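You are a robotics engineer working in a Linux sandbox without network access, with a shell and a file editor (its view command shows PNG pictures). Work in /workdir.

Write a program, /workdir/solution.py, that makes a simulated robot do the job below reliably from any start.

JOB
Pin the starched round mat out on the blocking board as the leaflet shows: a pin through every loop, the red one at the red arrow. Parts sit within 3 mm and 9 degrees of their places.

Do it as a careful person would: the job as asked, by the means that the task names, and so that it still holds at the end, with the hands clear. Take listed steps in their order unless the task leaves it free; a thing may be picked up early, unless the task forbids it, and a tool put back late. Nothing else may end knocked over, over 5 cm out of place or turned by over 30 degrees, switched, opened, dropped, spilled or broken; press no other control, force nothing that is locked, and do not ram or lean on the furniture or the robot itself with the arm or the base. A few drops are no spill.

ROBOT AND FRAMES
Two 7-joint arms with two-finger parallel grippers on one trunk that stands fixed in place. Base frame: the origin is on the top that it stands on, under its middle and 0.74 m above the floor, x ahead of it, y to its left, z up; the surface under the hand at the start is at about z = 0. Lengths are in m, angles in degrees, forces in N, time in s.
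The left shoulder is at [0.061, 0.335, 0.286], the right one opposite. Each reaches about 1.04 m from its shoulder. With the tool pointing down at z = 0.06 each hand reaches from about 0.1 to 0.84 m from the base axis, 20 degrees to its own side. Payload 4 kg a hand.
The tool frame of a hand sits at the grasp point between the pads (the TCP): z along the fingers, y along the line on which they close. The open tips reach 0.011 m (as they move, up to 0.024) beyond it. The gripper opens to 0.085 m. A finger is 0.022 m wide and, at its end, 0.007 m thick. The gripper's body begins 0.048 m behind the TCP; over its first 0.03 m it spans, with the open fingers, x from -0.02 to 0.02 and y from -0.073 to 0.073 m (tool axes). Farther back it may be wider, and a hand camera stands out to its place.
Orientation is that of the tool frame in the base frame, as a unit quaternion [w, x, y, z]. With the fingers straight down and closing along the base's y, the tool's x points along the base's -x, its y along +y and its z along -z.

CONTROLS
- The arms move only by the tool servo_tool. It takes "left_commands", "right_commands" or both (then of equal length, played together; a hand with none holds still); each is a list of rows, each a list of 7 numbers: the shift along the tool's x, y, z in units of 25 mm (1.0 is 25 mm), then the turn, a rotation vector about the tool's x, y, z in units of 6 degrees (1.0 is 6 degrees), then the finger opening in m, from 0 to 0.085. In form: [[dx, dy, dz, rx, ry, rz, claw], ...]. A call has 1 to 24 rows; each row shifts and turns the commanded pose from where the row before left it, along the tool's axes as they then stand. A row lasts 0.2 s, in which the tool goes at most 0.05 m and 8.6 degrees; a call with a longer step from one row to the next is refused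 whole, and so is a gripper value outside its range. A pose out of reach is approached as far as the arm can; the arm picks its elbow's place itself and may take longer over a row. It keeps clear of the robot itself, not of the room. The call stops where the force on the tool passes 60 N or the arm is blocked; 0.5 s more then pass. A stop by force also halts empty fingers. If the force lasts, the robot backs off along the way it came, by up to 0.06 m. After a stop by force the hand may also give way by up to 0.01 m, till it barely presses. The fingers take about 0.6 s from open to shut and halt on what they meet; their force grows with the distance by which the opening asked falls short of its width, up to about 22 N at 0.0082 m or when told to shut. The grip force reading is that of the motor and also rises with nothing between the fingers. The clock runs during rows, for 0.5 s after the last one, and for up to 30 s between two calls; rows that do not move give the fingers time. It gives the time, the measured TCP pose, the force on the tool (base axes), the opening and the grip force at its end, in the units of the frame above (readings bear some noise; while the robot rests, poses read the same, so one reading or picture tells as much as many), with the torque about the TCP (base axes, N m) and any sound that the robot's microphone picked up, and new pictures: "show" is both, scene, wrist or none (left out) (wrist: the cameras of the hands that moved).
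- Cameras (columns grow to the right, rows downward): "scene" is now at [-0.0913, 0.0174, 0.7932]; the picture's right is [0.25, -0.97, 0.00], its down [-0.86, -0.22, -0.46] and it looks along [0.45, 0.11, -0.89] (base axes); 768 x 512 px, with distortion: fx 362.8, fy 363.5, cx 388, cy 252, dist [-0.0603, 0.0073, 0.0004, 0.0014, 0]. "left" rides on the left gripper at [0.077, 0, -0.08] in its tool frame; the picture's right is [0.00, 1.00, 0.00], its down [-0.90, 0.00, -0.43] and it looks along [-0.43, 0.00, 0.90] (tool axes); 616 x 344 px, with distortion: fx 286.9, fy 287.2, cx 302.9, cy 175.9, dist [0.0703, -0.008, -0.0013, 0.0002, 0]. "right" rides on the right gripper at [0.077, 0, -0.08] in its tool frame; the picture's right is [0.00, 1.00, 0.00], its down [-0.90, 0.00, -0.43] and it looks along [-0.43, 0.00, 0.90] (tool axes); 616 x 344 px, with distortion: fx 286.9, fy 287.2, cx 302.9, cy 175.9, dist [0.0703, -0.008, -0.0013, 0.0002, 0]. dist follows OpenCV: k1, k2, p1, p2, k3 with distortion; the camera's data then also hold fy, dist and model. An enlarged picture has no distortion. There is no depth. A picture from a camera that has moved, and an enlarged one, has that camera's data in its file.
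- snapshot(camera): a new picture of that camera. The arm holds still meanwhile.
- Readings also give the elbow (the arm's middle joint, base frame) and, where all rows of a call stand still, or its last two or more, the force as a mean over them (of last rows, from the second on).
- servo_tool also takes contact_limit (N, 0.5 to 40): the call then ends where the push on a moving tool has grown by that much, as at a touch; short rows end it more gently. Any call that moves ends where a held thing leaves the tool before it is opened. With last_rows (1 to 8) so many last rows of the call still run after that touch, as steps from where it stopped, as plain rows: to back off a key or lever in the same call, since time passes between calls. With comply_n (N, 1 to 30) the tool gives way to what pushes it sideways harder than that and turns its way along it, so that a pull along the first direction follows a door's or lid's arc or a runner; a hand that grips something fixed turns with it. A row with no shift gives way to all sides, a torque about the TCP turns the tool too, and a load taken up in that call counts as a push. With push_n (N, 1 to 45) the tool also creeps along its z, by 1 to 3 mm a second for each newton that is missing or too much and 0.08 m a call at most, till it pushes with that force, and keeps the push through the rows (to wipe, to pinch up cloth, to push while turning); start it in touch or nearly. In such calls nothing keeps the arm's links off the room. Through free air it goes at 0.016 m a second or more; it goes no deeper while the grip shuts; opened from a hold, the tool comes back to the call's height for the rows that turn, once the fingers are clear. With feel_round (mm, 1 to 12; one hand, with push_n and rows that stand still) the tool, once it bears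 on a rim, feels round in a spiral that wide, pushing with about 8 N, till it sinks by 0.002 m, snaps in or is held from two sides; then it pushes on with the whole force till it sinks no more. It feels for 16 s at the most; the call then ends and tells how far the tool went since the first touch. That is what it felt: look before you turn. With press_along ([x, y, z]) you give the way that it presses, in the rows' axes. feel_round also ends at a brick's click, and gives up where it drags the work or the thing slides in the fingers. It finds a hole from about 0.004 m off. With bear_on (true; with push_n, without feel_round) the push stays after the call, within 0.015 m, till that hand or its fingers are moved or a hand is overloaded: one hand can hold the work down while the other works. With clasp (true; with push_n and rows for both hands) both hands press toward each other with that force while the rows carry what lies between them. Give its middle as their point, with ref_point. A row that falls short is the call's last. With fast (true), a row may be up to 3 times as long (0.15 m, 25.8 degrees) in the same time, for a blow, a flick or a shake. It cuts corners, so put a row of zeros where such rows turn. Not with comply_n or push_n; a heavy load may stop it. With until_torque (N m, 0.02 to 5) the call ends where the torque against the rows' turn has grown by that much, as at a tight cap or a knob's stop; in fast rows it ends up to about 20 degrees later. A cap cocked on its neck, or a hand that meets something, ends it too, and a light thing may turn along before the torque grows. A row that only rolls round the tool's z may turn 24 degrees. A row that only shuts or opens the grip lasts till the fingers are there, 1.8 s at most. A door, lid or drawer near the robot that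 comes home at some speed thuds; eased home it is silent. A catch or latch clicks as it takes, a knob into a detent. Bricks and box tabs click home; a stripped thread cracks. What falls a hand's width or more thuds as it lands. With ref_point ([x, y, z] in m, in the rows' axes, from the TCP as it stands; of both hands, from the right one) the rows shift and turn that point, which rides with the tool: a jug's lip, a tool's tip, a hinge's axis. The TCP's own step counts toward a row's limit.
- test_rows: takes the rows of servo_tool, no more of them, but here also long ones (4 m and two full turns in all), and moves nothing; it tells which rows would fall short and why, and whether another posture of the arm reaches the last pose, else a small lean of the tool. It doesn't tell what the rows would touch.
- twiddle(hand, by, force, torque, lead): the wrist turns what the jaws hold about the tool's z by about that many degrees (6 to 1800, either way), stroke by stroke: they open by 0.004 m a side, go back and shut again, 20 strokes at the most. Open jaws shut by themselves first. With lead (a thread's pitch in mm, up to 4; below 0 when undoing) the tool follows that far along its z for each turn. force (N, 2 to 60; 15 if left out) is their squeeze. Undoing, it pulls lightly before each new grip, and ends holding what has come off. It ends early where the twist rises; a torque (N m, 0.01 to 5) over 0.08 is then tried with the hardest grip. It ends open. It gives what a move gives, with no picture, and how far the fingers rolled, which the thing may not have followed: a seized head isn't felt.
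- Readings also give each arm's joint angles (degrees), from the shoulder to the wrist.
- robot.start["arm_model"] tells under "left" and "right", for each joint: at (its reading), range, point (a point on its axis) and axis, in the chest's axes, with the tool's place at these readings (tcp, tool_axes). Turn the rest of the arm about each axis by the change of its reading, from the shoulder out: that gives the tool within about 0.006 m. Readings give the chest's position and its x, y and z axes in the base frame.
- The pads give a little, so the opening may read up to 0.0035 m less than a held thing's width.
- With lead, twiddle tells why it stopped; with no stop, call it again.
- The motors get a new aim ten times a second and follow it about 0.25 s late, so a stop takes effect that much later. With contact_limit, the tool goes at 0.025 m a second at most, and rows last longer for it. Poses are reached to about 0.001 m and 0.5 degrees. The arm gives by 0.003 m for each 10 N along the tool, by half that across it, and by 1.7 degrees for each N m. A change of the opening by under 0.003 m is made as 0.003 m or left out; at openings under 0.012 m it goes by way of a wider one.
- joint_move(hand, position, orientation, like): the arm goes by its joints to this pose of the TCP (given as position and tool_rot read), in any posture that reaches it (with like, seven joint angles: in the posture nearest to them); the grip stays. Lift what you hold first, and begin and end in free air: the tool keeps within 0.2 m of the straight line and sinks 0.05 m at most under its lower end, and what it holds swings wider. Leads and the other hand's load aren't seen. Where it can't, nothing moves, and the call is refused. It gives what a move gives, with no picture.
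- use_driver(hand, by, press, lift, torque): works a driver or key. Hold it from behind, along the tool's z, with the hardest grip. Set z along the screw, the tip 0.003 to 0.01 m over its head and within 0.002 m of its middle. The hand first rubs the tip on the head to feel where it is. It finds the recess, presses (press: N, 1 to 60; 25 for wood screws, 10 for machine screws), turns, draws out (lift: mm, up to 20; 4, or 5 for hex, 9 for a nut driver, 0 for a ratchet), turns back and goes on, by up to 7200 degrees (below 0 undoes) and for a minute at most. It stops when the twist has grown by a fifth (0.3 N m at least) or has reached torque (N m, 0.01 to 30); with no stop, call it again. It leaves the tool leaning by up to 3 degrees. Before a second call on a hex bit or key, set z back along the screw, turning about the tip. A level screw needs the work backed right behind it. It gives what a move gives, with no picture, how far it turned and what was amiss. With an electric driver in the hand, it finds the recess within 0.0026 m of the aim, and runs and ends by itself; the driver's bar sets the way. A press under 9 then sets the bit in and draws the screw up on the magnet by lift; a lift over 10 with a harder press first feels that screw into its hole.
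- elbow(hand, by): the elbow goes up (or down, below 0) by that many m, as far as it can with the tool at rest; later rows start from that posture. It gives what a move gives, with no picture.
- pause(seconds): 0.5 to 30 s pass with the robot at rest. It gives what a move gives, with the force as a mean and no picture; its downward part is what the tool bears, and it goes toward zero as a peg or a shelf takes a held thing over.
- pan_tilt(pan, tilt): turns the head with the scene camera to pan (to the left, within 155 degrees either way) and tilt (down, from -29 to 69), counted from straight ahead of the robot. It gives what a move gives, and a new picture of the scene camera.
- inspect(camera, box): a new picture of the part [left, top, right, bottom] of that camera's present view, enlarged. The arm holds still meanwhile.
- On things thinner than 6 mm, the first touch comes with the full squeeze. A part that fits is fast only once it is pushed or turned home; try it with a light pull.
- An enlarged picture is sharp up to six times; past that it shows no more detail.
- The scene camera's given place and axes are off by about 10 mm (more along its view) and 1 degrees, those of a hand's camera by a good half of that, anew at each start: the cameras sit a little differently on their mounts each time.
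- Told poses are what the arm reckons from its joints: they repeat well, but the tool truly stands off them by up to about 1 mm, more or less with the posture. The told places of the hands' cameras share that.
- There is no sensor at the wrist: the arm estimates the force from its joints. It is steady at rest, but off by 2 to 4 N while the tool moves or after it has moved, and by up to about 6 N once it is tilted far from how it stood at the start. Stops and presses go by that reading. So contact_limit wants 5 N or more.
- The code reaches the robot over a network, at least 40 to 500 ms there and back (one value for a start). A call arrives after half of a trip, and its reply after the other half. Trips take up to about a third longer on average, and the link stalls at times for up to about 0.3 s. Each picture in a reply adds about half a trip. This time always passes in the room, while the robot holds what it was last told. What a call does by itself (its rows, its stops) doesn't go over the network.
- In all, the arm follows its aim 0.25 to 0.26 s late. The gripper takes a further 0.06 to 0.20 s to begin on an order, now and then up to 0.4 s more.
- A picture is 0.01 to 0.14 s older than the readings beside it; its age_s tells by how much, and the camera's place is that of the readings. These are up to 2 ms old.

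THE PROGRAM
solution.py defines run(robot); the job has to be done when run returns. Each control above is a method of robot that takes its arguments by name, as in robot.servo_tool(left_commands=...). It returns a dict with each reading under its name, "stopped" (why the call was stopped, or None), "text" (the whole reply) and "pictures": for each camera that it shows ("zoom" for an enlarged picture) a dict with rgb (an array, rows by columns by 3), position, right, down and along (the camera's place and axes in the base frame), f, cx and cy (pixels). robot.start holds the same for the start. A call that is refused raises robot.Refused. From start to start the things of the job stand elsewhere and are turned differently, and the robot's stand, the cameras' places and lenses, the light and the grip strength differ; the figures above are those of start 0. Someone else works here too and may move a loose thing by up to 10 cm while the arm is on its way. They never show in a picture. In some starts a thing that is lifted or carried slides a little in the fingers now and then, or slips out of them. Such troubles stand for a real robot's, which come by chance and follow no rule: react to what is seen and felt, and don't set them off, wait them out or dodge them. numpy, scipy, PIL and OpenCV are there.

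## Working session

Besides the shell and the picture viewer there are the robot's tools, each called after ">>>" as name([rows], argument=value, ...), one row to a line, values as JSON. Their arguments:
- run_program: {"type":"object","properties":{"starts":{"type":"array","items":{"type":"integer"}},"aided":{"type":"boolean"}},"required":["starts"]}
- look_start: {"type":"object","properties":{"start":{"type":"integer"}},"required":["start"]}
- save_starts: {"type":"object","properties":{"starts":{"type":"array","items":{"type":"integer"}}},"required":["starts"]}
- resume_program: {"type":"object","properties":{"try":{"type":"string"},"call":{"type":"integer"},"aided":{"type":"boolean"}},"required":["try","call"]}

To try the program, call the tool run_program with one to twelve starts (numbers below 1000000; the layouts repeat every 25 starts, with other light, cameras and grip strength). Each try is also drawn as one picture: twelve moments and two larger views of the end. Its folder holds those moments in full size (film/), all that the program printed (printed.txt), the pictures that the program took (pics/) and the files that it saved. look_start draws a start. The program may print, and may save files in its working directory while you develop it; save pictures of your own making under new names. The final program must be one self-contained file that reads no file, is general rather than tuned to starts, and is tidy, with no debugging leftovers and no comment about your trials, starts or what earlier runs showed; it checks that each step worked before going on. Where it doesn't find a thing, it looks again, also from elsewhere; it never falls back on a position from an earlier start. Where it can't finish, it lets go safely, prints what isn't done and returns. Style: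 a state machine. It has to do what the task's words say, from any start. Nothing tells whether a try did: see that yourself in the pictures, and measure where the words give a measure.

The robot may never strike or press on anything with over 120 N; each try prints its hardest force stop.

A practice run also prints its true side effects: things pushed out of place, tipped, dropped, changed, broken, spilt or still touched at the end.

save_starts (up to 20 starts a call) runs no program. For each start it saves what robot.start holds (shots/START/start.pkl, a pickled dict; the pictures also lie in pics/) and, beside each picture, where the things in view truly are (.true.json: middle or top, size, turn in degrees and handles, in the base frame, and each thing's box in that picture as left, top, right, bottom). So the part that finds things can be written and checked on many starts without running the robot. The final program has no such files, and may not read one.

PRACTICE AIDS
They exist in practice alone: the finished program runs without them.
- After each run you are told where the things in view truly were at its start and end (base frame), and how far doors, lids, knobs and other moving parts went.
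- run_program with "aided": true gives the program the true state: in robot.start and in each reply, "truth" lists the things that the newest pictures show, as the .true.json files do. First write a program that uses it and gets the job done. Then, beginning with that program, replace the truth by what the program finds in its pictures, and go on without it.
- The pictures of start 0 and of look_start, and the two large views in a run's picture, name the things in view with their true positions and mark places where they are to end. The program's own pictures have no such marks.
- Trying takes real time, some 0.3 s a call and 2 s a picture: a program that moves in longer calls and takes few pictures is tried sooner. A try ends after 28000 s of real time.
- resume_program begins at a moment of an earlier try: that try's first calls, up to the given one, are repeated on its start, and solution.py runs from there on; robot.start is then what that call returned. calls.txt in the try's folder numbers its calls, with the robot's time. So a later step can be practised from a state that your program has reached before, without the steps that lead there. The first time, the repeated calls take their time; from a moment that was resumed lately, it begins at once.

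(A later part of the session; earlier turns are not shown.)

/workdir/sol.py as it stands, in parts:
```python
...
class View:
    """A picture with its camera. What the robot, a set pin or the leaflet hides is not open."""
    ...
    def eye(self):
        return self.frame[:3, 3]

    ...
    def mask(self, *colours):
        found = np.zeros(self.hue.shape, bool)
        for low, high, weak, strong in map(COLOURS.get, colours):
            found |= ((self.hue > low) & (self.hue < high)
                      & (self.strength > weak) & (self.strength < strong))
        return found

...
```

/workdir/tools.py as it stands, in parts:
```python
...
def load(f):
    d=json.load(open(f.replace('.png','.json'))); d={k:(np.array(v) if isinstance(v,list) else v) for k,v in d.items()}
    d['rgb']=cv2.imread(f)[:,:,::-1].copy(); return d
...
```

>>> run_program(starts=[100,101,102,103,104,105,106,107,108,109,110,111], aided=false)

```text
start 100: the program ran to its end; ended at 738 s after 426 calls; force stops 0; side effects: none; picture: runs/014_start100/film.png
truly, at the start (base frame, m): blocking board middle [0.348, 0.105, 0.01], turned 169.0 degrees; starched round mat middle [0.265, -0.139, 0.048], turned -74.0 degrees; red blocking pin middle [0.339, 0.304, 0.007], turned 105.0 degrees; blue blocking pin middle [0.37, 0.449, 0.007], turned 5.0 degrees; blue blocking pin middle [0.424, 0.304, 0.007], turned 133.0 degrees; blue blocking pin middle [0.43, 0.488, 0.007], turned -14.0 degrees; blue blocking pin middle [0.415, 0.356, 0.024], turned 90.0 degrees; blue blocking pin middle [0.5, 0.473, 0.007], turned 98.0 degrees; blue blocking pin middle [0.475, 0.299, 0.007], turned -49.0 degrees; blue blocking pin middle [0.248, 0.491, 0.007], turned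 13.0 degrees; blue blocking pin middle [0.255, 0.298, 0.007], turned 58.0 degrees; blue blocking pin middle [0.335, 0.396, 0.024], turned 90.0 degrees; pin block middle [0.375, 0.375, 0.01], turned -90.0 degrees; leaflet middle [0.629, 0.126, 0.133], turned -92.0 degrees
truly, at the end (base frame, m): blocking board middle [0.348, 0.105, 0.01], turned 169.0 degrees; starched round mat middle [0.349, 0.106, 0.022], turned -82.0 degrees; red blocking pin middle [0.33, 0.003, 0.026], turned -50.0 degrees; blue blocking pin middle [0.393, 0.011, 0.026], turned -42.0 degrees; blue blocking pin middle [0.44, 0.055, 0.026], turned -65.0 degrees; blue blocking pin middle [0.304, 0.199, 0.026], turned -80.0 degrees; blue blocking pin middle [0.451, 0.118, 0.026], turned 35.0 degrees; blue blocking pin middle [0.273, 0.033, 0.026], turned -66.0 degrees; blue blocking pin middle [0.257, 0.156, 0.026], turned -131.0 degrees; blue blocking pin middle [0.424, 0.177, 0.026], turned 139.0 degrees; blue blocking pin middle [0.367, 0.207, 0.026], turned -170.0 degrees; blue blocking pin middle [0.246, 0.092, 0.026], turned 30.0 degrees; wooden peg middle [0.345, -0.47, 0.058], turned 90.0 degrees; wooden peg middle [0.395, -0.47, 0.058], turned 90.0 degrees; wooden peg middle [0.345, -0.52, 0.058], turned 90.0 degrees; pin block middle [0.375, 0.375, 0.01], turned -90.0 degrees
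Done: the mat is pinned out.

start 101: the program ran to its end; ended at 893 s after 493 calls; force stops 0; side effects: none; picture: runs/014_start101/film.png
truly, at the start (base frame, m): blocking board middle [0.321, 0.173, 0.01], turned 96.0 degrees; starched round mat middle [0.391, -0.075, 0.048], turned -76.0 degrees; red blocking pin middle [0.355, 0.352, 0.007], turned -72.0 degrees; blue blocking pin middle [0.375, 0.446, 0.024], turned 90.0 degrees; blue blocking pin middle [0.375, 0.404, 0.024], turned 90.0 degrees; blue blocking pin middle [0.415, 0.446, 0.024], turned 90.0 degrees; blue blocking pin middle [0.457, 0.359, 0.007], turned 59.0 degrees; blue blocking pin middle [0.536, 0.478, 0.007], turned 99.0 degrees; blue blocking pin middle [0.516, 0.387, 0.007], turned 66.0 degrees; blue blocking pin middle [0.306, 0.496, 0.007], turned 85.0 degrees; blue blocking pin middle [0.251, 0.351, 0.007], turned 88.0 degrees; blue blocking pin middle [0.428, 0.499, 0.007], turned 67.0 degrees; pin block middle [0.375, 0.425, 0.01], turned -90.0 degrees; leaflet middle [0.639, 0.2, 0.133], turned -90.0 degrees
truly, at the end (base frame, m): blocking board middle [0.321, 0.173, 0.01], turned 96.0 degrees; starched round mat middle [0.321, 0.173, 0.022], turned -85.0 degrees; red blocking pin middle [0.217, 0.163, 0.026], turned -105.0 degrees; blue blocking pin middle [0.362, 0.078, 0.026], turned 30.0 degrees; blue blocking pin middle [0.343, 0.274, 0.026], turned 85.0 degrees; blue blocking pin middle [0.28, 0.268, 0.026], turned 100.0 degrees; blue blocking pin middle [0.298, 0.071, 0.026], turned -84.0 degrees; blue blocking pin middle [0.231, 0.226, 0.026], turned -135.0 degrees; blue blocking pin middle [0.243, 0.104, 0.026], turned -135.0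 degrees; blue blocking pin middle [0.399, 0.242, 0.026], turned 34.0 degrees; blue blocking pin middle [0.424, 0.183, 0.026], turned -20.0 degrees; blue blocking pin middle [0.411, 0.12, 0.026], turned -5.0 degrees; wooden peg middle [0.345, -0.42, 0.058], turned 90.0 degrees; wooden peg middle [0.395, -0.42, 0.058], turned 90.0 degrees; wooden peg middle [0.345, -0.47, 0.058], turned 90.0 degrees; wooden peg middle [0.395, -0.47, 0.058], turned 90.0 degrees
Done: the mat is pinned out.

start 102: the program ran to its end; ended at 778 s after 463 calls; force stops 0; side effects: none; picture: runs/014_start102/film.png
truly, at the start (base frame, m): blocking board middle [0.371, 0.141, 0.01], turned -93.0 degrees; starched round mat middle [0.346, -0.099, 0.048], turned -81.0 degrees; red blocking pin middle [0.348, 0.303, 0.007], turned -21.0 degrees; blue blocking pin middle [0.375, 0.396, 0.024], turned 90.0 degrees; blue blocking pin middle [0.375, 0.354, 0.024], turned 90.0 degrees; blue blocking pin middle [0.521, 0.42, 0.007], turned 172.0 degrees; blue blocking pin middle [0.415, 0.356, 0.024], turned 90.0 degrees; blue blocking pin middle [0.455, 0.396, 0.024], turned 90.0 degrees; blue blocking pin middle [0.483, 0.301, 0.007], turned -145.0 degrees; blue blocking pin middle [0.206, 0.44, 0.007], turned 35.0 degrees; blue blocking pin middle [0.198, 0.342, 0.007], turned 5.0 degrees; blue blocking pin middle [0.335, 0.396, 0.024], turned 90.0 degrees; pin block middle [0.375, 0.375, 0.01], turned -90.0 degrees; leaflet middle [0.629, 0.123, 0.133], turned -92.0 degrees
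truly, at the end (base frame, m): blocking board middle [0.371, 0.141, 0.01], turned -93.0 degrees; starched round mat middle [0.371, 0.142, 0.022], turned -93.0 degrees; red blocking pin middle [0.475, 0.136, 0.026], turned 5.0 degrees; blue blocking pin middle [0.344, 0.241, 0.026], turned 77.0 degrees; blue blocking pin middle [0.408, 0.238, 0.026], turned 75.0 degrees; blue blocking pin middle [0.29, 0.207, 0.026], turned -17.0 degrees; blue blocking pin middle [0.333, 0.044, 0.026], turned 40.0 degrees; blue blocking pin middle [0.283, 0.084, 0.026], turned 65.0 degrees; blue blocking pin middle [0.267, 0.147, 0.026], turned -75.0 degrees; blue blocking pin middle [0.452, 0.076, 0.026], turned -4.0 degrees; blue blocking pin middle [0.458, 0.198, 0.026], turned -168.0 degrees; blue blocking pin middle [0.398, 0.04, 0.026], turned 40.0 degrees; wooden peg middle [0.345, -0.47, 0.058], turned 90.0 degrees; wooden peg middle [0.395, -0.47, 0.058], turned 90.0 degrees; wooden peg middle [0.345, -0.52, 0.058], turned 90.0 degrees; pin block middle [0.375, 0.379, 0.01], turned -90.0 degrees
lay_mat: stopped in row 5 (left hand): the held thing left the tool; the commanded pose is now the measured one
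lay_pin: stopped in row 14 (left hand): the held thing left the tool; the commanded pose is now the measured one
Done: the mat is pinned out.

start 103: the program ran to its end; ended at 1082 s after 592 calls; force stops 0; side effects: none; picture: runs/014_start103/film.png
truly, at the start (base frame, m): blocking board middle [0.348, 0.148, 0.01], turned -92.0 degrees; starched round mat middle [0.25, -0.128, 0.048], turned -52.0 degrees; red blocking pin middle [0.335, 0.354, 0.024], turned 90.0 degrees; blue blocking pin middle [0.386, 0.457, 0.007], turned -135.0 degrees; blue blocking pin middle [0.412, 0.323, 0.007], turned -73.0 degrees; blue blocking pin middle [0.44, 0.466, 0.007], turned 150.0 degrees; blue blocking pin middle [0.415, 0.356, 0.024], turned 90.0 degrees; blue blocking pin middle [0.54, 0.414, 0.007], turned -52.0 degrees; blue blocking pin middle [0.494, 0.345, 0.007], turned 170.0 degrees; blue blocking pin middle [0.182, 0.396, 0.007], turned 35.0 degrees; blue blocking pin middle [0.345, 0.312, 0.007], turned -70.0 degrees; blue blocking pin middle [0.329, 0.474, 0.007], turned 35.0 degrees; pin block middle [0.375, 0.375, 0.01], turned -90.0 degrees; leaflet middle [0.63, 0.165, 0.133], turned -90.0 degrees
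truly, at the end (base frame, m): blocking board middle [0.348, 0.148, 0.01], turned -92.0 degrees; starched round mat middle [0.348, 0.148, 0.022], turned -56.0 degrees; red blocking pin middle [0.452, 0.144, 0.026], turned 65.0 degrees; blue blocking pin middle [0.434, 0.206, 0.026], turned 115.0 degrees; blue blocking pin middle [0.383, 0.245, 0.026], turned 175.0 degrees; blue blocking pin middle [0.43, 0.083, 0.026], turned -15.0 degrees; blue blocking pin middle [0.312, 0.049, 0.026], turned 5.0 degrees; blue blocking pin middle [0.266, 0.211, 0.026], turned -35.0 degrees; blue blocking pin middle [0.318, 0.248, 0.026], turned 175.0 degrees; blue blocking pin middle [0.376, 0.048, 0.026], turned 120.0 degrees; blue blocking pin middle [0.243, 0.151, 0.026], turned -85.0 degrees; blue blocking pin middle [0.261, 0.089, 0.026], turned -60.0 degrees; wooden peg middle [0.345, -0.47, 0.058], turned 90.0 degrees; wooden peg middle [0.395, -0.47, 0.058], turned 90.0 degrees; wooden peg middle [0.345, -0.52, 0.058], turned 90.0 degrees; pin block middle [0.374, 0.372, 0.01], turned -90.0 degrees
set_pin: stopped in row 16 (left hand): the held thing left the tool; the commanded pose is now the measured one
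lay_pin: stopped in row 3 (left hand): the held thing left the tool; the commanded pose is now the measured one
lay_pin: stopped in row 6 (left hand): the held thing left the tool; the commanded pose is now the measured one
grip_pin: stopped in row 4 (left hand): the held thing left the tool; the commanded pose is now the measured one
Done: the mat is pinned out.

start 104: the program ran to its end; ended at 260 s after 185 calls; force stops 0; side effects: none; picture: runs/014_start104/film.png
truly, at the start (base frame, m): blocking board middle [0.381, 0.142, 0.01], turned -86.0 degrees; starched round mat middle [0.245, -0.131, 0.048], turned -63.0 degrees; red blocking pin middle [0.331, 0.347, 0.024], turned 92.0 degrees; blue blocking pin middle [0.334, 0.492, 0.007], turned 7.0 degrees; blue blocking pin middle [0.371, 0.348, 0.024], turned 92.0 degrees; blue blocking pin middle [0.416, 0.453, 0.007], turned -23.0 degrees; blue blocking pin middle [0.41, 0.351, 0.024], turned 92.0 degrees; blue blocking pin middle [0.481, 0.484, 0.007], turned 2.0 degrees; blue blocking pin middle [0.48, 0.307, 0.007], turned -71.0 degrees; blue blocking pin middle [0.264, 0.362, 0.022], turned -157.0 degrees; blue blocking pin middle [0.191, 0.179, 0.007], turned -118.0 degrees; blue blocking pin middle [0.329, 0.388, 0.024], turned 92.0 degrees; pin block middle [0.37, 0.369, 0.01], turned -88.0 degrees; leaflet middle [0.649, 0.165, 0.133], turned -90.0 degrees
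truly, at the end (base frame, m): blocking board middle [0.381, 0.142, 0.01], turned -86.0 degrees; starched round mat middle [0.381, 0.142, 0.022], turned -50.0 degrees; red blocking pin middle [0.331, 0.347, 0.024], turned 92.0 degrees; blue blocking pin middle [0.334, 0.492, 0.007], turned 7.0 degrees; blue blocking pin middle [0.371, 0.348, 0.024], turned 92.0 degrees; blue blocking pin middle [0.416, 0.453, 0.007], turned -23.0 degrees; blue blocking pin middle [0.41, 0.351, 0.024], turned 92.0 degrees; blue blocking pin middle [0.481, 0.484, 0.007], turned 2.0 degrees; blue blocking pin middle [0.48, 0.307, 0.007], turned -71.0 degrees; blue blocking pin middle [0.264, 0.362, 0.022], turned -157.0 degrees; blue blocking pin middle [0.191, 0.179, 0.007], turned -118.0 degrees; blue blocking pin middle [0.329, 0.388, 0.024], turned 92.0 degrees; wooden peg middle [0.345, -0.47, 0.058], turned 90.0 degrees; wooden peg middle [0.395, -0.47, 0.058], turned 90.0 degrees; wooden peg middle [0.345, -0.52, 0.058], turned 90.0 degrees; pin block middle [0.37, 0.369, 0.01], turned -88.0 degrees
check_mat: the mat is not where it was expected
check_mat: the mat is not where it was expected
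locate_mat: the mat is not where it was expected
check_mat: the mat is not where it was expected
locate_mat: the mat is not where it was expected
check_mat: the mat is not where it was expected
locate_mat: the mat is not where it was expected
check_mat: the mat is not where it was expected
check_mat: the mat is not where it was expected
locate_mat: the mat is not where it was expected
check_mat: the mat is not where it was expected
locate_mat: the mat is not where it was expected
check_mat: the mat is not where it was expected
locate_mat: the mat is not where it was expected
check_mat: the mat is not where it was expected
locate_mat: the mat is not where it was expected
locate_mat: the mat is not where it was expected
Not done: the mat is not in its place on the board; hole 0 from the arrow has no red pin; hole 5 from the arrow has no blue pin; hole 2 from the arrow has no blue pin; hole 7 from the arrow has no blue pin; hole 3 from the arrow has no blue pin; hole 8 from the arrow has no blue pin; hole 1 from the arrow has no blue pin; hole 6 from the arrow has no blue pin; hole 4 from the arrow has no blue pin; hole 9 from the arrow has no blue pin; the last check was not made

start 105: the program ran to its end; ended at 927 s after 505 calls; force stops 0; side effects: none; picture: runs/014_start105/film.png
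truly, at the start (base frame, m): blocking board middle [0.36, 0.181, 0.01], turned 77.0 degrees; starched round mat middle [0.376, -0.093, 0.048], turned -101.0 degrees; red blocking pin middle [0.335, 0.404, 0.024], turned 90.0 degrees; blue blocking pin middle [0.476, 0.541, 0.007], turned 136.0 degrees; blue blocking pin middle [0.369, 0.365, 0.007], turned -22.0 degrees; blue blocking pin middle [0.415, 0.446, 0.024], turned 90.0 degrees; blue blocking pin middle [0.415, 0.406, 0.024], turned 90.0 degrees; blue blocking pin middle [0.54, 0.514, 0.007], turned 31.0 degrees; blue blocking pin middle [0.455, 0.404, 0.024], turned 90.0 degrees; blue blocking pin middle [0.187, 0.394, 0.007], turned -15.0 degrees; blue blocking pin middle [0.271, 0.529, 0.007], turned 101.0 degrees; leaflet middle [0.633, 0.227, 0.133], turned -90.0 degrees; pin block middle [0.375, 0.425, 0.01], turned -90.0 degrees
truly, at the end (base frame, m): blocking board middle [0.36, 0.181, 0.01], turned 77.0 degrees; starched round mat middle [0.36, 0.182, 0.022], turned -103.0 degrees; red blocking pin middle [0.259, 0.204, 0.026], turned 50.0 degrees; blue blocking pin middle [0.291, 0.259, 0.026], turned -126.0 degrees; blue blocking pin middle [0.461, 0.158, 0.026], turned 140.0 degrees; blue blocking pin middle [0.369, 0.077, 0.026], turned 40.0 degrees; blue blocking pin middle [0.306, 0.092, 0.026], turned 50.0 degrees; blue blocking pin middle [0.429, 0.102, 0.026], turned -15.0 degrees; blue blocking pin middle [0.413, 0.27, 0.026], turned 80.0 degrees; blue blocking pin middle [0.264, 0.14, 0.026], turned -79.0 degrees; blue blocking pin middle [0.351, 0.284, 0.026], turned -58.0 degrees; blue blocking pin middle [0.455, 0.222, 0.026], turned 165.0 degrees; wooden peg middle [0.345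, -0.42, 0.058], turned 90.0 degrees; wooden peg middle [0.395, -0.42, 0.058], turned 90.0 degrees; wooden peg middle [0.345, -0.47, 0.058], turned 90.0 degrees; wooden peg middle [0.395, -0.47, 0.058], turned 90.0 degrees
Done: the mat is pinned out.

start 106: the program ran to its end; ended at 1044 s after 588 calls; force stops 0; side effects: none; picture: runs/014_start106/film.png
truly, at the start (base frame, m): blocking board middle [0.381, 0.131, 0.01], turned -88.0 degrees; starched round mat middle [0.325, -0.144, 0.048], turned -68.0 degrees; red blocking pin middle [0.342, 0.309, 0.007], turned -6.0 degrees; blue blocking pin middle [0.365, 0.459, 0.007], turned -175.0 degrees; blue blocking pin middle [0.414, 0.279, 0.007], turned 70.0 degrees; blue blocking pin middle [0.415, 0.396, 0.024], turned 90.0 degrees; blue blocking pin middle [0.415, 0.356, 0.024], turned 90.0 degrees; blue blocking pin middle [0.539, 0.406, 0.007], turned 7.0 degrees; blue blocking pin middle [0.508, 0.343, 0.007], turned -172.0 degrees; blue blocking pin middle [0.167, 0.382, 0.007], turned 120.0 degrees; blue blocking pin middle [0.302, 0.318, 0.007], turned 82.0 degrees; blue blocking pin middle [0.335, 0.396, 0.024], turned 90.0 degrees; pin block middle [0.375, 0.375, 0.01], turned -90.0 degrees; leaflet middle [0.646, 0.115, 0.133], turned -91.0 degrees
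truly, at the end (base frame, m): blocking board middle [0.381, 0.131, 0.01], turned -88.0 degrees; starched round mat middle [0.383, 0.132, 0.022], turned -88.0 degrees; red blocking pin middle [0.485, 0.136, 0.026], turned 148.0 degrees; blue blocking pin middle [0.467, 0.073, 0.026], turned -26.0 degrees; blue blocking pin middle [0.277, 0.128, 0.026], turned -127.0 degrees; blue blocking pin middle [0.417, 0.034, 0.026], turned 39.0 degrees; blue blocking pin middle [0.353, 0.032, 0.026], turned 39.0 degrees; blue blocking pin middle [0.299, 0.067, 0.026], turned 106.0 degrees; blue blocking pin middle [0.345, 0.229, 0.026], turned -155.0 degrees; blue blocking pin middle [0.294, 0.19, 0.026], turned -135.0 degrees; blue blocking pin middle [0.409, 0.232, 0.026], turned -69.0 degrees; blue blocking pin middle [0.463, 0.196, 0.026], turned 156.0 degrees; wooden peg middle [0.345, -0.47, 0.058], turned 90.0 degrees; wooden peg middle [0.395, -0.47, 0.058], turned 90.0 degrees; wooden peg middle [0.345, -0.52, 0.058], turned 90.0 degrees; pin block middle [0.375, 0.375, 0.01], turned -90.0 degrees
set_pin: stopped in row 15 (left hand): the held thing left the tool; the commanded pose is now the measured one
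Done: the mat is pinned out.

start 107: the program ran to its end; ended at 957 s after 511 calls; force stops 0; side effects: none; picture: runs/014_start107/film.png
truly, at the start (base frame, m): blocking board middle [0.296, 0.367, 0.01], turned -78.0 degrees; starched round mat middle [0.327, 0.115, 0.048], turned -104.0 degrees; red blocking pin middle [0.265, 0.571, 0.007], turned -50.0 degrees; blue blocking pin middle [0.361, 0.711, 0.007], turned 118.0 degrees; blue blocking pin middle [0.325, 0.604, 0.024], turned 90.0 degrees; blue blocking pin middle [0.391, 0.705, 0.007], turned 169.0 degrees; blue blocking pin middle [0.412, 0.562, 0.007], turned -82.0 degrees; blue blocking pin middle [0.455, 0.644, 0.007], turned -1.0 degrees; blue blocking pin middle [0.459, 0.616, 0.007], turned 106.0 degrees; blue blocking pin middle [0.055, 0.625, 0.007], turned 42.0 degrees; blue blocking pin middle [0.066, 0.469, 0.007], turned 127.0 degrees; blue blocking pin middle [0.182, 0.625, 0.007], turned 44.0 degrees; drying stand middle [0.327, 0.115, 0.023], turned 65.0 degrees; wooden peg middle [0.345, -0.22, 0.058], turned 90.0 degrees; wooden peg middle [0.295, -0.22, 0.058], turned 90.0 degrees; steel spindle middle [0.4, -0.245, 0.059], turned 90.0 degrees
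truly, at the end (base frame, m): blocking board middle [0.296, 0.367, 0.01], turned -78.0 degrees; starched round mat middle [0.297, 0.367, 0.022], turned -115.0 degrees; red blocking pin middle [0.398, 0.387, 0.026], turned 5.0 degrees; blue blocking pin middle [0.202, 0.41, 0.026], turned -5.0 degrees; blue blocking pin middle [0.308, 0.47, 0.026], turned 95.0 degrees; blue blocking pin middle [0.391, 0.323, 0.026], turned 65.0 degrees; blue blocking pin middle [0.194, 0.346, 0.026], turned -85.0 degrees; blue blocking pin middle [0.347, 0.276, 0.026], turned -15.0 degrees; blue blocking pin middle [0.366, 0.444, 0.026], turned -115.0 degrees; blue blocking pin middle [0.226, 0.29, 0.026], turned -125.0 degrees; blue blocking pin middle [0.285, 0.263, 0.026], turned -120.0 degrees; blue blocking pin middle [0.245, 0.457, 0.026], turned -80.0 degrees; wooden peg middle [0.295, -0.27, 0.058], turned 90.0 degrees; wooden peg middle [0.345, -0.27, 0.058], turned 90.0 degrees; wooden peg middle [0.295, -0.22, 0.058], turned 90.0 degrees; wooden peg middle [0.345, -0.22, 0.058], turned 90.0 degrees
Done: the mat is pinned out.

start 108: the program ran to its end; ended at 833 s after 481 calls; force stops 0; side effects: none; picture: runs/014_start108/film.png
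truly, at the start (base frame, m): blocking board middle [0.278, 0.029, 0.01], turned 41.0 degrees; starched round mat middle [0.133, -0.14, 0.048], turned -127.0 degrees; red blocking pin middle [0.373, 0.203, 0.007], turned -98.0 degrees; blue blocking pin middle [0.513, 0.263, 0.007], turned -55.0 degrees; blue blocking pin middle [0.445, 0.197, 0.024], turned 45.0 degrees; blue blocking pin middle [0.511, 0.293, 0.007], turned 36.0 degrees; blue blocking pin middle [0.419, 0.141, 0.007], turned 87.0 degrees; blue blocking pin middle [0.586, 0.217, 0.007], turned -52.0 degrees; blue blocking pin middle [0.496, 0.066, 0.007], turned 13.0 degrees; blue blocking pin middle [0.367, 0.316, 0.007], turned -129.0 degrees; blue blocking pin middle [0.325, 0.295, 0.007], turned 21.0 degrees; blue blocking pin middle [0.446, 0.255, 0.024], turned 45.0 degrees; leaflet middle [0.494, -0.135, 0.133], turned -135.0 degrees; pin block middle [0.46, 0.212, 0.01], turned -135.0 degrees
truly, at the end (base frame, m): blocking board middle [0.278, 0.029, 0.01], turned 41.0 degrees; starched round mat middle [0.278, 0.029, 0.022], turned -139.0 degrees; red blocking pin middle [0.21, 0.108, 0.026], turned -76.0 degrees; blue blocking pin middle [0.38, 0.006, 0.026], turned -55.0 degrees; blue blocking pin middle [0.374, 0.07, 0.026], turned 30.0 degrees; blue blocking pin middle [0.287, -0.075, 0.026], turned -55.0 degrees; blue blocking pin middle [0.346, -0.049, 0.026], turned -66.0 degrees; blue blocking pin middle [0.268, 0.133, 0.026], turned -100.0 degrees; blue blocking pin middle [0.182, -0.012, 0.026], turned -65.0 degrees; blue blocking pin middle [0.176, 0.052, 0.026], turned -174.0 degrees; blue blocking pin middle [0.225, -0.06, 0.026], turned -61.0 degrees; blue blocking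 pin middle [0.331, 0.119, 0.026], turned 35.0 degrees; leaflet middle [0.494, -0.135, 0.133], turned -135.0 degrees; pin block middle [0.459, 0.212, 0.01], turned -135.0 degrees; drying stand middle [0.133, -0.139, 0.023], turned 42.0 degrees
Done: the mat is pinned out.

start 109: the program ran to its end; ended at 1073 s after 575 calls; force stops 0; side effects: none; picture: runs/014_start109/film.png
truly, at the start (base frame, m): blocking board middle [0.358, 0.115, 0.01], turned -80.0 degrees; starched round mat middle [0.371, -0.162, 0.048], turned -78.0 degrees; red blocking pin middle [0.335, 0.354, 0.024], turned 90.0 degrees; blue blocking pin middle [0.381, 0.474, 0.007], turned -7.0 degrees; blue blocking pin middle [0.358, 0.301, 0.007], turned -169.0 degrees; blue blocking pin middle [0.452, 0.451, 0.007], turned 1.0 degrees; blue blocking pin middle [0.415, 0.356, 0.024], turned 90.0 degrees; blue blocking pin middle [0.561, 0.434, 0.007], turned -105.0 degrees; blue blocking pin middle [0.444, 0.299, 0.007], turned -60.0 degrees; blue blocking pin middle [0.332, 0.49, 0.007], turned -159.0 degrees; blue blocking pin middle [0.231, 0.362, 0.007], turned -51.0 degrees; blue blocking pin middle [0.335, 0.396, 0.024], turned 90.0 degrees; pin block middle [0.375, 0.375, 0.01], turned -90.0 degrees; leaflet middle [0.628, 0.14, 0.133], turned -89.0 degrees
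truly, at the end (base frame, m): blocking board middle [0.358, 0.115, 0.01], turned -80.0 degrees; starched round mat middle [0.359, 0.115, 0.022], turned -80.0 degrees; red blocking pin middle [0.461, 0.133, 0.026], turned 65.0 degrees; blue blocking pin middle [0.407, 0.024, 0.026], turned -145.0 degrees; blue blocking pin middle [0.452, 0.07, 0.026], turned 145.0 degrees; blue blocking pin middle [0.309, 0.207, 0.026], turned -159.0 degrees; blue blocking pin middle [0.265, 0.161, 0.026], turned 71.0 degrees; blue blocking pin middle [0.43, 0.19, 0.026], turned 164.0 degrees; blue blocking pin middle [0.256, 0.097, 0.026], turned -47.0 degrees; blue blocking pin middle [0.286, 0.04, 0.026], turned -5.0 degrees; blue blocking pin middle [0.372, 0.219, 0.026], turned -168.0 degrees; blue blocking pin middle [0.344, 0.012, 0.026], turned 32.0 degrees; wooden peg middle [0.345, -0.47, 0.058], turned 90.0 degrees; wooden peg middle [0.395, -0.47, 0.058], turned 90.0 degrees; wooden peg middle [0.345, -0.52, 0.058], turned 90.0 degrees; pin block middle [0.374, 0.374, 0.01], turned -90.0 degrees
grip_pin: the pin has moved
grip_pin: the pin has moved
inspect_pin: the pin is no longer there
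Done: the mat is pinned out.

start 110: the program ran to its end; ended at 1090 s after 505 calls; force stops 0; side effects: none; picture: runs/014_start110/film.png
truly, at the start (base frame, m): blocking board middle [0.353, 0.138, 0.01], turned -85.0 degrees; starched round mat middle [0.272, -0.144, 0.048], turned -68.0 degrees; red blocking pin middle [0.335, 0.354, 0.024], turned 90.0 degrees; blue blocking pin middle [0.367, 0.454, 0.007], turned -168.0 degrees; blue blocking pin middle [0.375, 0.354, 0.024], turned 90.0 degrees; blue blocking pin middle [0.465, 0.465, 0.007], turned 116.0 degrees; blue blocking pin middle [0.415, 0.356, 0.024], turned 90.0 degrees; blue blocking pin middle [0.527, 0.386, 0.007], turned 85.0 degrees; blue blocking pin middle [0.505, 0.336, 0.007], turned 157.0 degrees; blue blocking pin middle [0.229, 0.466, 0.007], turned 18.0 degrees; blue blocking pin middle [0.295, 0.354, 0.024], turned 90.0 degrees; blue blocking pin middle [0.284, 0.458, 0.007], turned 135.0 degrees; pin block middle [0.375, 0.375, 0.01], turned -90.0 degrees; leaflet middle [0.64, 0.077, 0.133], turned -91.0 degrees
truly, at the end (base frame, m): blocking board middle [0.353, 0.138, 0.01], turned -85.0 degrees; starched round mat middle [0.353, 0.139, 0.022], turned -85.0 degrees; red blocking pin middle [0.457, 0.147, 0.026], turned 65.0 degrees; blue blocking pin middle [0.432, 0.206, 0.026], turned -115.0 degrees; blue blocking pin middle [0.249, 0.13, 0.026], turned 45.0 degrees; blue blocking pin middle [0.442, 0.084, 0.026], turned 146.0 degrees; blue blocking pin middle [0.377, 0.239, 0.026], turned 100.0 degrees; blue blocking pin middle [0.393, 0.042, 0.026], turned -65.0 degrees; blue blocking pin middle [0.313, 0.234, 0.026], turned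 -164.0 degrees; blue blocking pin middle [0.264, 0.193, 0.026], turned -120.0 degrees; blue blocking pin middle [0.329, 0.037, 0.026], turned 45.0 degrees; blue blocking pin middle [0.274, 0.071, 0.026], turned -44.0 degrees; wooden peg middle [0.345, -0.47, 0.058], turned 90.0 degrees; wooden peg middle [0.395, -0.47, 0.058], turned 90.0 degrees; wooden peg middle [0.345, -0.52, 0.058], turned 90.0 degrees; pin block middle [0.374, 0.374, 0.01], turned -90.0 degrees
Done: the mat is pinned out.

start 111: the program ran to its end; ended at 1006 s after 538 calls; force stops 0; side effects: none; picture: runs/014_start111/film.png
truly, at the start (base frame, m): blocking board middle [0.337, 0.301, 0.01], turned -101.0 degrees; starched round mat middle [0.351, 0.054, 0.048], turned -85.0 degrees; red blocking pin middle [0.344, 0.494, 0.007], turned -2.0 degrees; blue blocking pin middle [0.268, 0.671, 0.007], turned -85.0 degrees; blue blocking pin middle [0.389, 0.526, 0.024], turned 80.0 degrees; blue blocking pin middle [0.395, 0.691, 0.007], turned 94.0 degrees; blue blocking pin middle [0.428, 0.52, 0.024], turned 80.0 degrees; blue blocking pin middle [0.333, 0.692, 0.007], turned -178.0 degrees; blue blocking pin middle [0.468, 0.512, 0.024], turned 80.0 degrees; blue blocking pin middle [0.161, 0.619, 0.007], turned -48.0 degrees; blue blocking pin middle [0.108, 0.473, 0.007], turned 92.0 degrees; blue blocking pin middle [0.236, 0.514, 0.007], turned 102.0 degrees; wooden peg middle [0.395, -0.27, 0.058], turned 90.0 degrees; wooden peg middle [0.345, -0.27, 0.058], turned 90.0 degrees; pin block middle [0.392, 0.546, 0.01], turned -100.0 degrees; wooden peg middle [0.395, -0.32, 0.058], turned 90.0 degrees
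truly, at the end (base frame, m): blocking board middle [0.337, 0.301, 0.01], turned -101.0 degrees; starched round mat middle [0.337, 0.302, 0.022], turned -101.0 degrees; red blocking pin middle [0.439, 0.281, 0.026], turned -165.0 degrees; blue blocking pin middle [0.242, 0.258, 0.026], turned -115.0 degrees; blue blocking pin middle [0.235, 0.322, 0.026], turned 107.0 degrees; blue blocking pin middle [0.266, 0.378, 0.026], turned 15.0 degrees; blue blocking pin middle [0.286, 0.21, 0.026], turned 47.0 degrees; blue blocking pin middle [0.407, 0.225, 0.026], turned -15.0 degrees; blue blocking pin middle [0.324, 0.405, 0.026], turned 145.0 degrees; blue blocking pin middle [0.432, 0.345, 0.026], turned -154.0 degrees; blue blocking pin middle [0.349, 0.198, 0.026], turned -161.0 degrees; blue blocking pin middle [0.387, 0.392, 0.026], turned -140.0 degrees; wooden peg middle [0.345, -0.32, 0.058], turned 90.0 degrees; wooden peg middle [0.345, -0.27, 0.058], turned 90.0 degrees; wooden peg middle [0.395, -0.32, 0.058], turned 90.0 degrees; wooden peg middle [0.395, -0.27, 0.058], turned 90.0 degrees
set_pin: stopped (left hand): the held thing left the tool; the commanded pose is now the measured one
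set_pin: stopped in row 5 (left hand): the held thing left the tool; the commanded pose is now the measured one
lay_pin: stopped in row 4 (left hand): the held thing left the tool; the commanded pose is now the measured one
Done: the mat is pinned out.
```

```bash
cd /workdir && ls runs/014_start104 runs/014_start104/pics | head -80; sed -n 1,60p runs/014_start104/calls.txt | cut -c1-150; cat runs/014_start104/pics/$(ls runs/014_start104/pics | grep json | sed -n 12p)
```

```text
runs/014_start104:
calls.txt
film
film.png
pics
printed.txt
solution.py

runs/014_start104/pics:
000_left.json
000_left.png
000_right.json
000_right.png
000_scene.json
000_scene.png
001_zoom.json
001_zoom.png
014_zoom.json
014_zoom.png
017_zoom.json
017_zoom.png
020_zoom.json
020_zoom.png
025_zoom.json
025_zoom.png
032_zoom.json
032_zoom.png
036_zoom.json
036_zoom.png
037_scene.json
037_scene.png
039_zoom.json
039_zoom.png
040_zoom.json
040_zoom.png
046_zoom.json
046_zoom.png
051_left.json
051_left.png
061_zoom.json
061_zoom.png
063_left.json
063_left.png
071_zoom.json
071_zoom.png
074_zoom.json
074_zoom.png
075_zoom.json
075_zoom.png
079_zoom.json
079_zoom.png
081_zoom.json
081_zoom.png
085_zoom.json
085_zoom.png
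086_zoom.json
086_zoom.png
090_zoom.json
090_zoom.png
093_zoom.json
093_zoom.png
094_zoom.json
094_zoom.png
098_zoom.json
098_zoom.png
100_zoom.json
100_zoom.png
104_zoom.json
104_zoom.png
105_zoom.json
105_zoom.png
108_zoom.json
108_zoom.png
112_zoom.json
112_zoom.png
113_zoom.json
113_zoom.png
116_zoom.json
116_zoom.png
119_zoom.json
1 0.5 s inspect
2 3.9 s joint_move
3 5.7 s joint_move
4 8.5 s joint_move
5 11.3 s joint_move
6 14.2 s joint_move
7 16.9 s joint_move
8 19.7 s joint_move
9 22.5 s joint_move
10 22.5 s inspect
11 24.8 s joint_move
12 27.0 s joint_move
13 27.1 s inspect
14 29.0 s joint_move
15 29.1 s inspect
16 31.8 s joint_move
17 34.5 s joint_move
18 37.2 s joint_move
19 37.2 s inspect
20 40.0 s joint_move
21 42.6 s joint_move
22 45.2 s joint_move
23 47.9 s joint_move
24 47.9 s inspect
25 51.3 s joint_move
26 53.6 s joint_move
27 53.7 s inspect
28 54.0 s snapshot
29 55.9 s joint_move
30 56.0 s inspect
31 56.3 s inspect
32 59.1 s joint_move
33 61.7 s joint_move
34 64.2 s joint_move
35 64.2 s inspect
36 66.1 s servo_tool
37 69.4 s joint_move
38 71.9 s joint_move
39 71.9 s snapshot
40 72.7 s servo_tool
41 74.5 s servo_tool
42 75.6 s servo_tool
43 77.2 s servo_tool
44 78.5 s servo_tool
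45 83.9 s servo_tool
46 85.0 s servo_tool
47 85.1 s inspect
48 86.9 s servo_tool
49 86.9 s snapshot
50 88.4 s servo_tool
51 89.7 s servo_tool
52 92.1 s servo_tool
53 94.6 s joint_move
54 96.9 s joint_move
55 97.0 s inspect
56 99.5 s joint_move
57 101.5 s joint_move
58 101.5 s inspect
59 101.8 s inspect
60 104.0 s joint_move
{"position": [-0.0941, 0.0143, 0.7903], "right": [0.2118, -0.9773, 0.0], "down": [-0.8841, -0.1916, -0.4262], "along": [0.4165, 0.0903, -0.9046], "f": 1126.3, "cx": 386.1, "cy": 370.5, "age_s": 0.024}
```

```bash
cd /workdir && python - <<'EOF'
from PIL import Image
import numpy as np
fs=['046_zoom','051_left','063_left','071_zoom','079_zoom','081_zoom']
ims=[np.array(Image.open(f'runs/014_start104/pics/{f}.png').convert('RGB').resize((616,344))) for f in fs]
Image.fromarray(np.vstack([np.hstack(ims[i:i+2]) for i in (0,2,4)])).save('/tmp/m104.png')
EOF
cat replay.py | head -80
```

```text
import pickle,glob,cv2,numpy as np,os
import sol
def loadlog(D):
    log=pickle.load(open(D+'/log.pkl','rb'))
    files=sorted(glob.glob(D+'/pics/*.png'),key=lambda f:int(os.path.basename(f).split('_')[0]))
    for n,kw,r in log:
        if isinstance(r,str): continue
        for c,p in r['pictures'].items():
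            f=next((f for f in files if f.endswith(c+'.png')),None)
            if f: files.remove(f); p['file']=f
    return log
def fill(r):
    r=dict(r); r['pictures']={c:dict(p,rgb=cv2.imread(p['file'])[:,:,::-1].copy()) for c,p in r['pictures'].items()}; return r
class Fake:
    class Refused(Exception): pass
    def __init__(s,D): s.log=loadlog(D); s.start=fill(s.log[0][2]); s.i=0
def snaps(D):
    return [(i,n,pickle.loads(b)) for i,n,b in pickle.load(open(D+'/snap.pkl','rb'))]
def mkworld(d):
    w=sol.World(); vars(w).update(d['world']); w.loose=[sol.Pin(**p) for p in w.loose]; return w
def views(D,corr=None):
    S=snaps(D) if os.path.exists(D+'/snap.pkl') else []
    f=Fake(D); rig=sol.Rig(f,sol.World()); out=[]
    if corr: rig.corrections.update(corr)
    acc={}
    for i,(n,kw,r) in enumerate(f.log):
        if isinstance(r,str): continue
        acc.update(r)
        if i and r['pictures']: out.append((i,kw.get('camera','scene'),dict(acc)))
    def get(k):
        i,cam,r=out[k]; r=fill(r); rig.readings.update(r)
        st=[s for s in S if s[0]<i][-1:]
        if st: rig.world=mkworld(st[0][2]); rig.corrections.update(corr or st[0][2]['corr'])
        v=rig.view(cam,list(r['pictures'].values())[0]); v.world=rig.world
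        if st: v.state=st[0][1]; v.snap=st[0][2]
        v.truth=r.get('truth'); v.tool=rig.tool('left'); v.gap=rig.gap('left'); v.cam=cam; v.call=i
        return v
    return rig,out,get
def bgr(v): return v.rgb.clip(0,255).astype('u1')[:,:,::-1].copy()
def dots(im,uv,c=(0,255,0),r=1):
    for u in np.reshape(uv,(-1,2)):
        if abs(u).max()<5000: cv2.circle(im,(int(round(u[0]*16)),int(round(u[1]*16))),int(r*16),c,-1,cv2.LINE_AA,4)
def sheet(ims,cols,out='pics/m1.png',scale=1):
    h=max(i.shape[0] for i in ims); w=max(i.shape[1] for i in ims); M=np.zeros((-(-len(ims)//cols)*h,cols*w,3),'u1')
    for k,i in enumerate(ims): M[k//cols*h:k//cols*h+i.shape[0],k%cols*w:k%cols*w+i.shape[1]]=i
    cv2.imwrite(out,cv2.resize(M,None,fx=scale,fy=scale,interpolation=cv2.INTER_AREA))
def tboard(T):
    t=[t for t in T if 'board' in t['name']][0]; return sol.level_pose(t['centre'],t['yaw']+90,0.02)
def pick(D,states=None,cam=None,calls=None):
    rig,out,get=views(D); S=snaps(D)
    for k,(i,c,r) in enumerate(out):
        st=[s[1] for s in S if s[0]<i][-1]
        if (states is None or st in states) and (cam is None or c==cam) and (calls is None or i in calls): yield get(k)
def tr(v,name): return [t for t in (v.truth or []) if name in t['name']]
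```

View /tmp/m104.png

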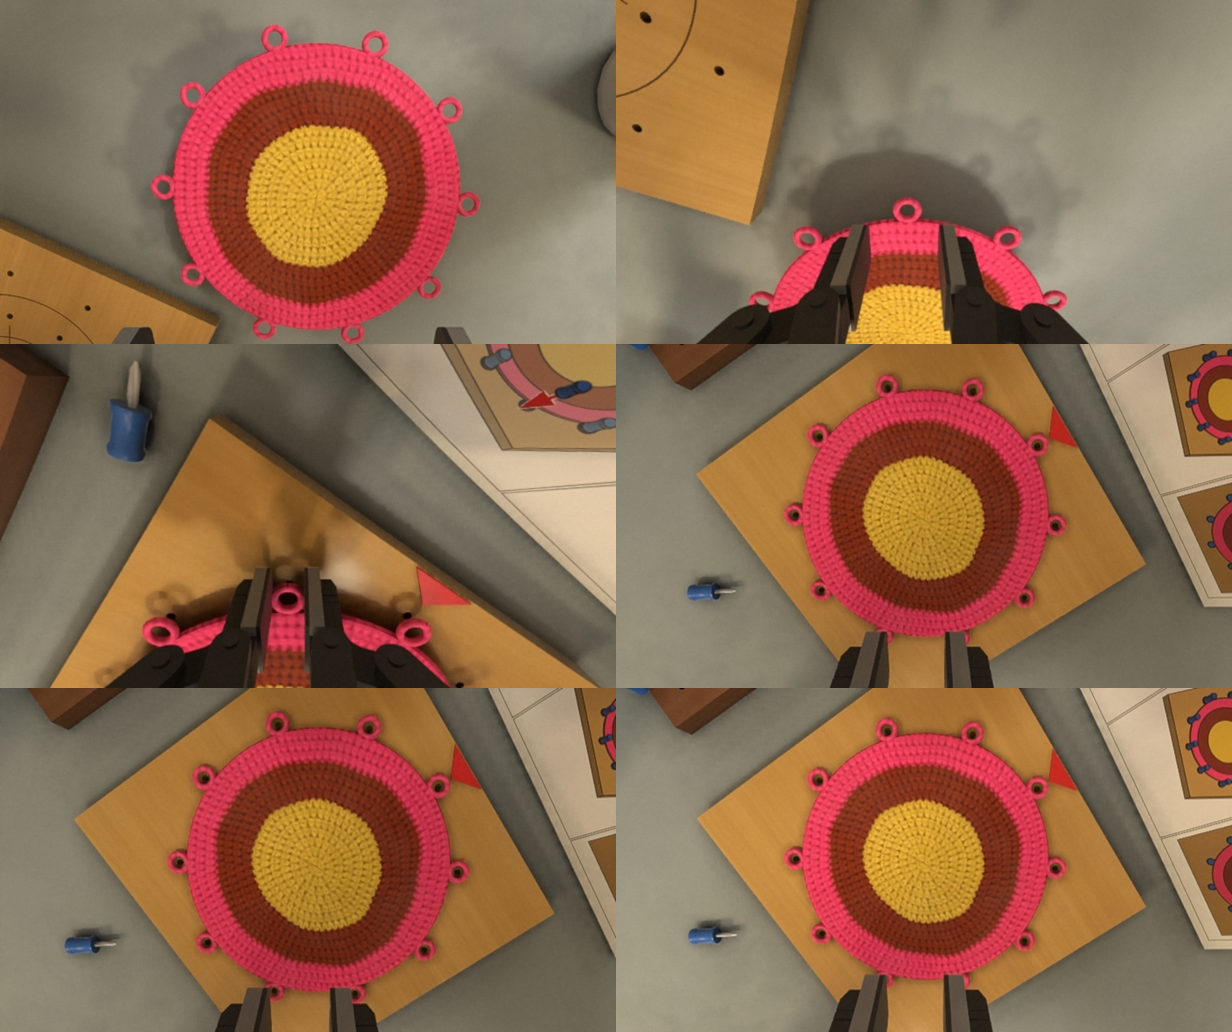

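```bash
cd /workdir && export OMP_NUM_THREADS=1 OPENBLAS_NUM_THREADS=1 && cat > pv.py <<'EOF'
import json,cv2,numpy as np,sol,glob,os
def pic(f):
    d=json.load(open(f[:-4]+'.json')); d['rgb']=cv2.imread(f)[:,:,::-1].copy(); return d
def pv(f,**k): return sol.View(pic(f),np.eye(4),**k)
PAL={'wood':(200,160,90),'block':(90,60,30),'yellow':(255,255,0),'brown':(130,40,0),'red':(255,0,0),'pink':(255,100,255),'blue':(0,80,255)}
def labels(v):
    im=np.full(v.rgb.shape,90,'u1')
    for c,col in PAL.items(): im[v.mask(c)]=col
    return im
EOF
python - <<'EOF'
from pv import *
from PIL import Image
ims=[]
for f in ['046_zoom','071_zoom','063_left']:
    v=pv(f'runs/014_start104/pics/{f}.png'); ims.append(np.hstack([v.rgb.astype('u1'),labels(v)]))
    m=(v.strength>0.6)&(v.hue>-25)&(v.hue<40)
    print(f,np.histogram(v.hue[m],np.arange(-25,41,2))[0])
    g=v.strength<0.35; print(np.median(v.warmth[g]),np.median(v.blueness[g]))
Image.fromarray(np.vstack(ims)).save('/tmp/m104.png')
EOF
ls shots | wc -l; ls shots | tr '\n' ' '
```

```text
046_zoom [  253   186   138   143   165   126   145   115   160   153   202   309
   385   482   580   737   906  1334  4243 11742  8897     1     0     0
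     0     0     0     0     0     0     0     0]
0.04932499 -0.15652752
071_zoom [  701   366   300   292   293   274   304   308   427   374   316   351
   356   425   532   622   927  1410  2532 12231  2935    15     9     8
    10     6     2     2     3     0     0     0]
0.051262856 -0.16350174
063_left [ 154   94   94  113  131  143  177  190  290  843  157  190  617  741
  227  242  327  475  952 3293  723   10    1    0    0    0    0    0
    0    0    0    0]
0.06758261 -0.17070246
25
0 1 10 11 12 13 14 15 16 17 18 19 2 20 21 22 23 24 3 4 5 6 7 8 9 
```

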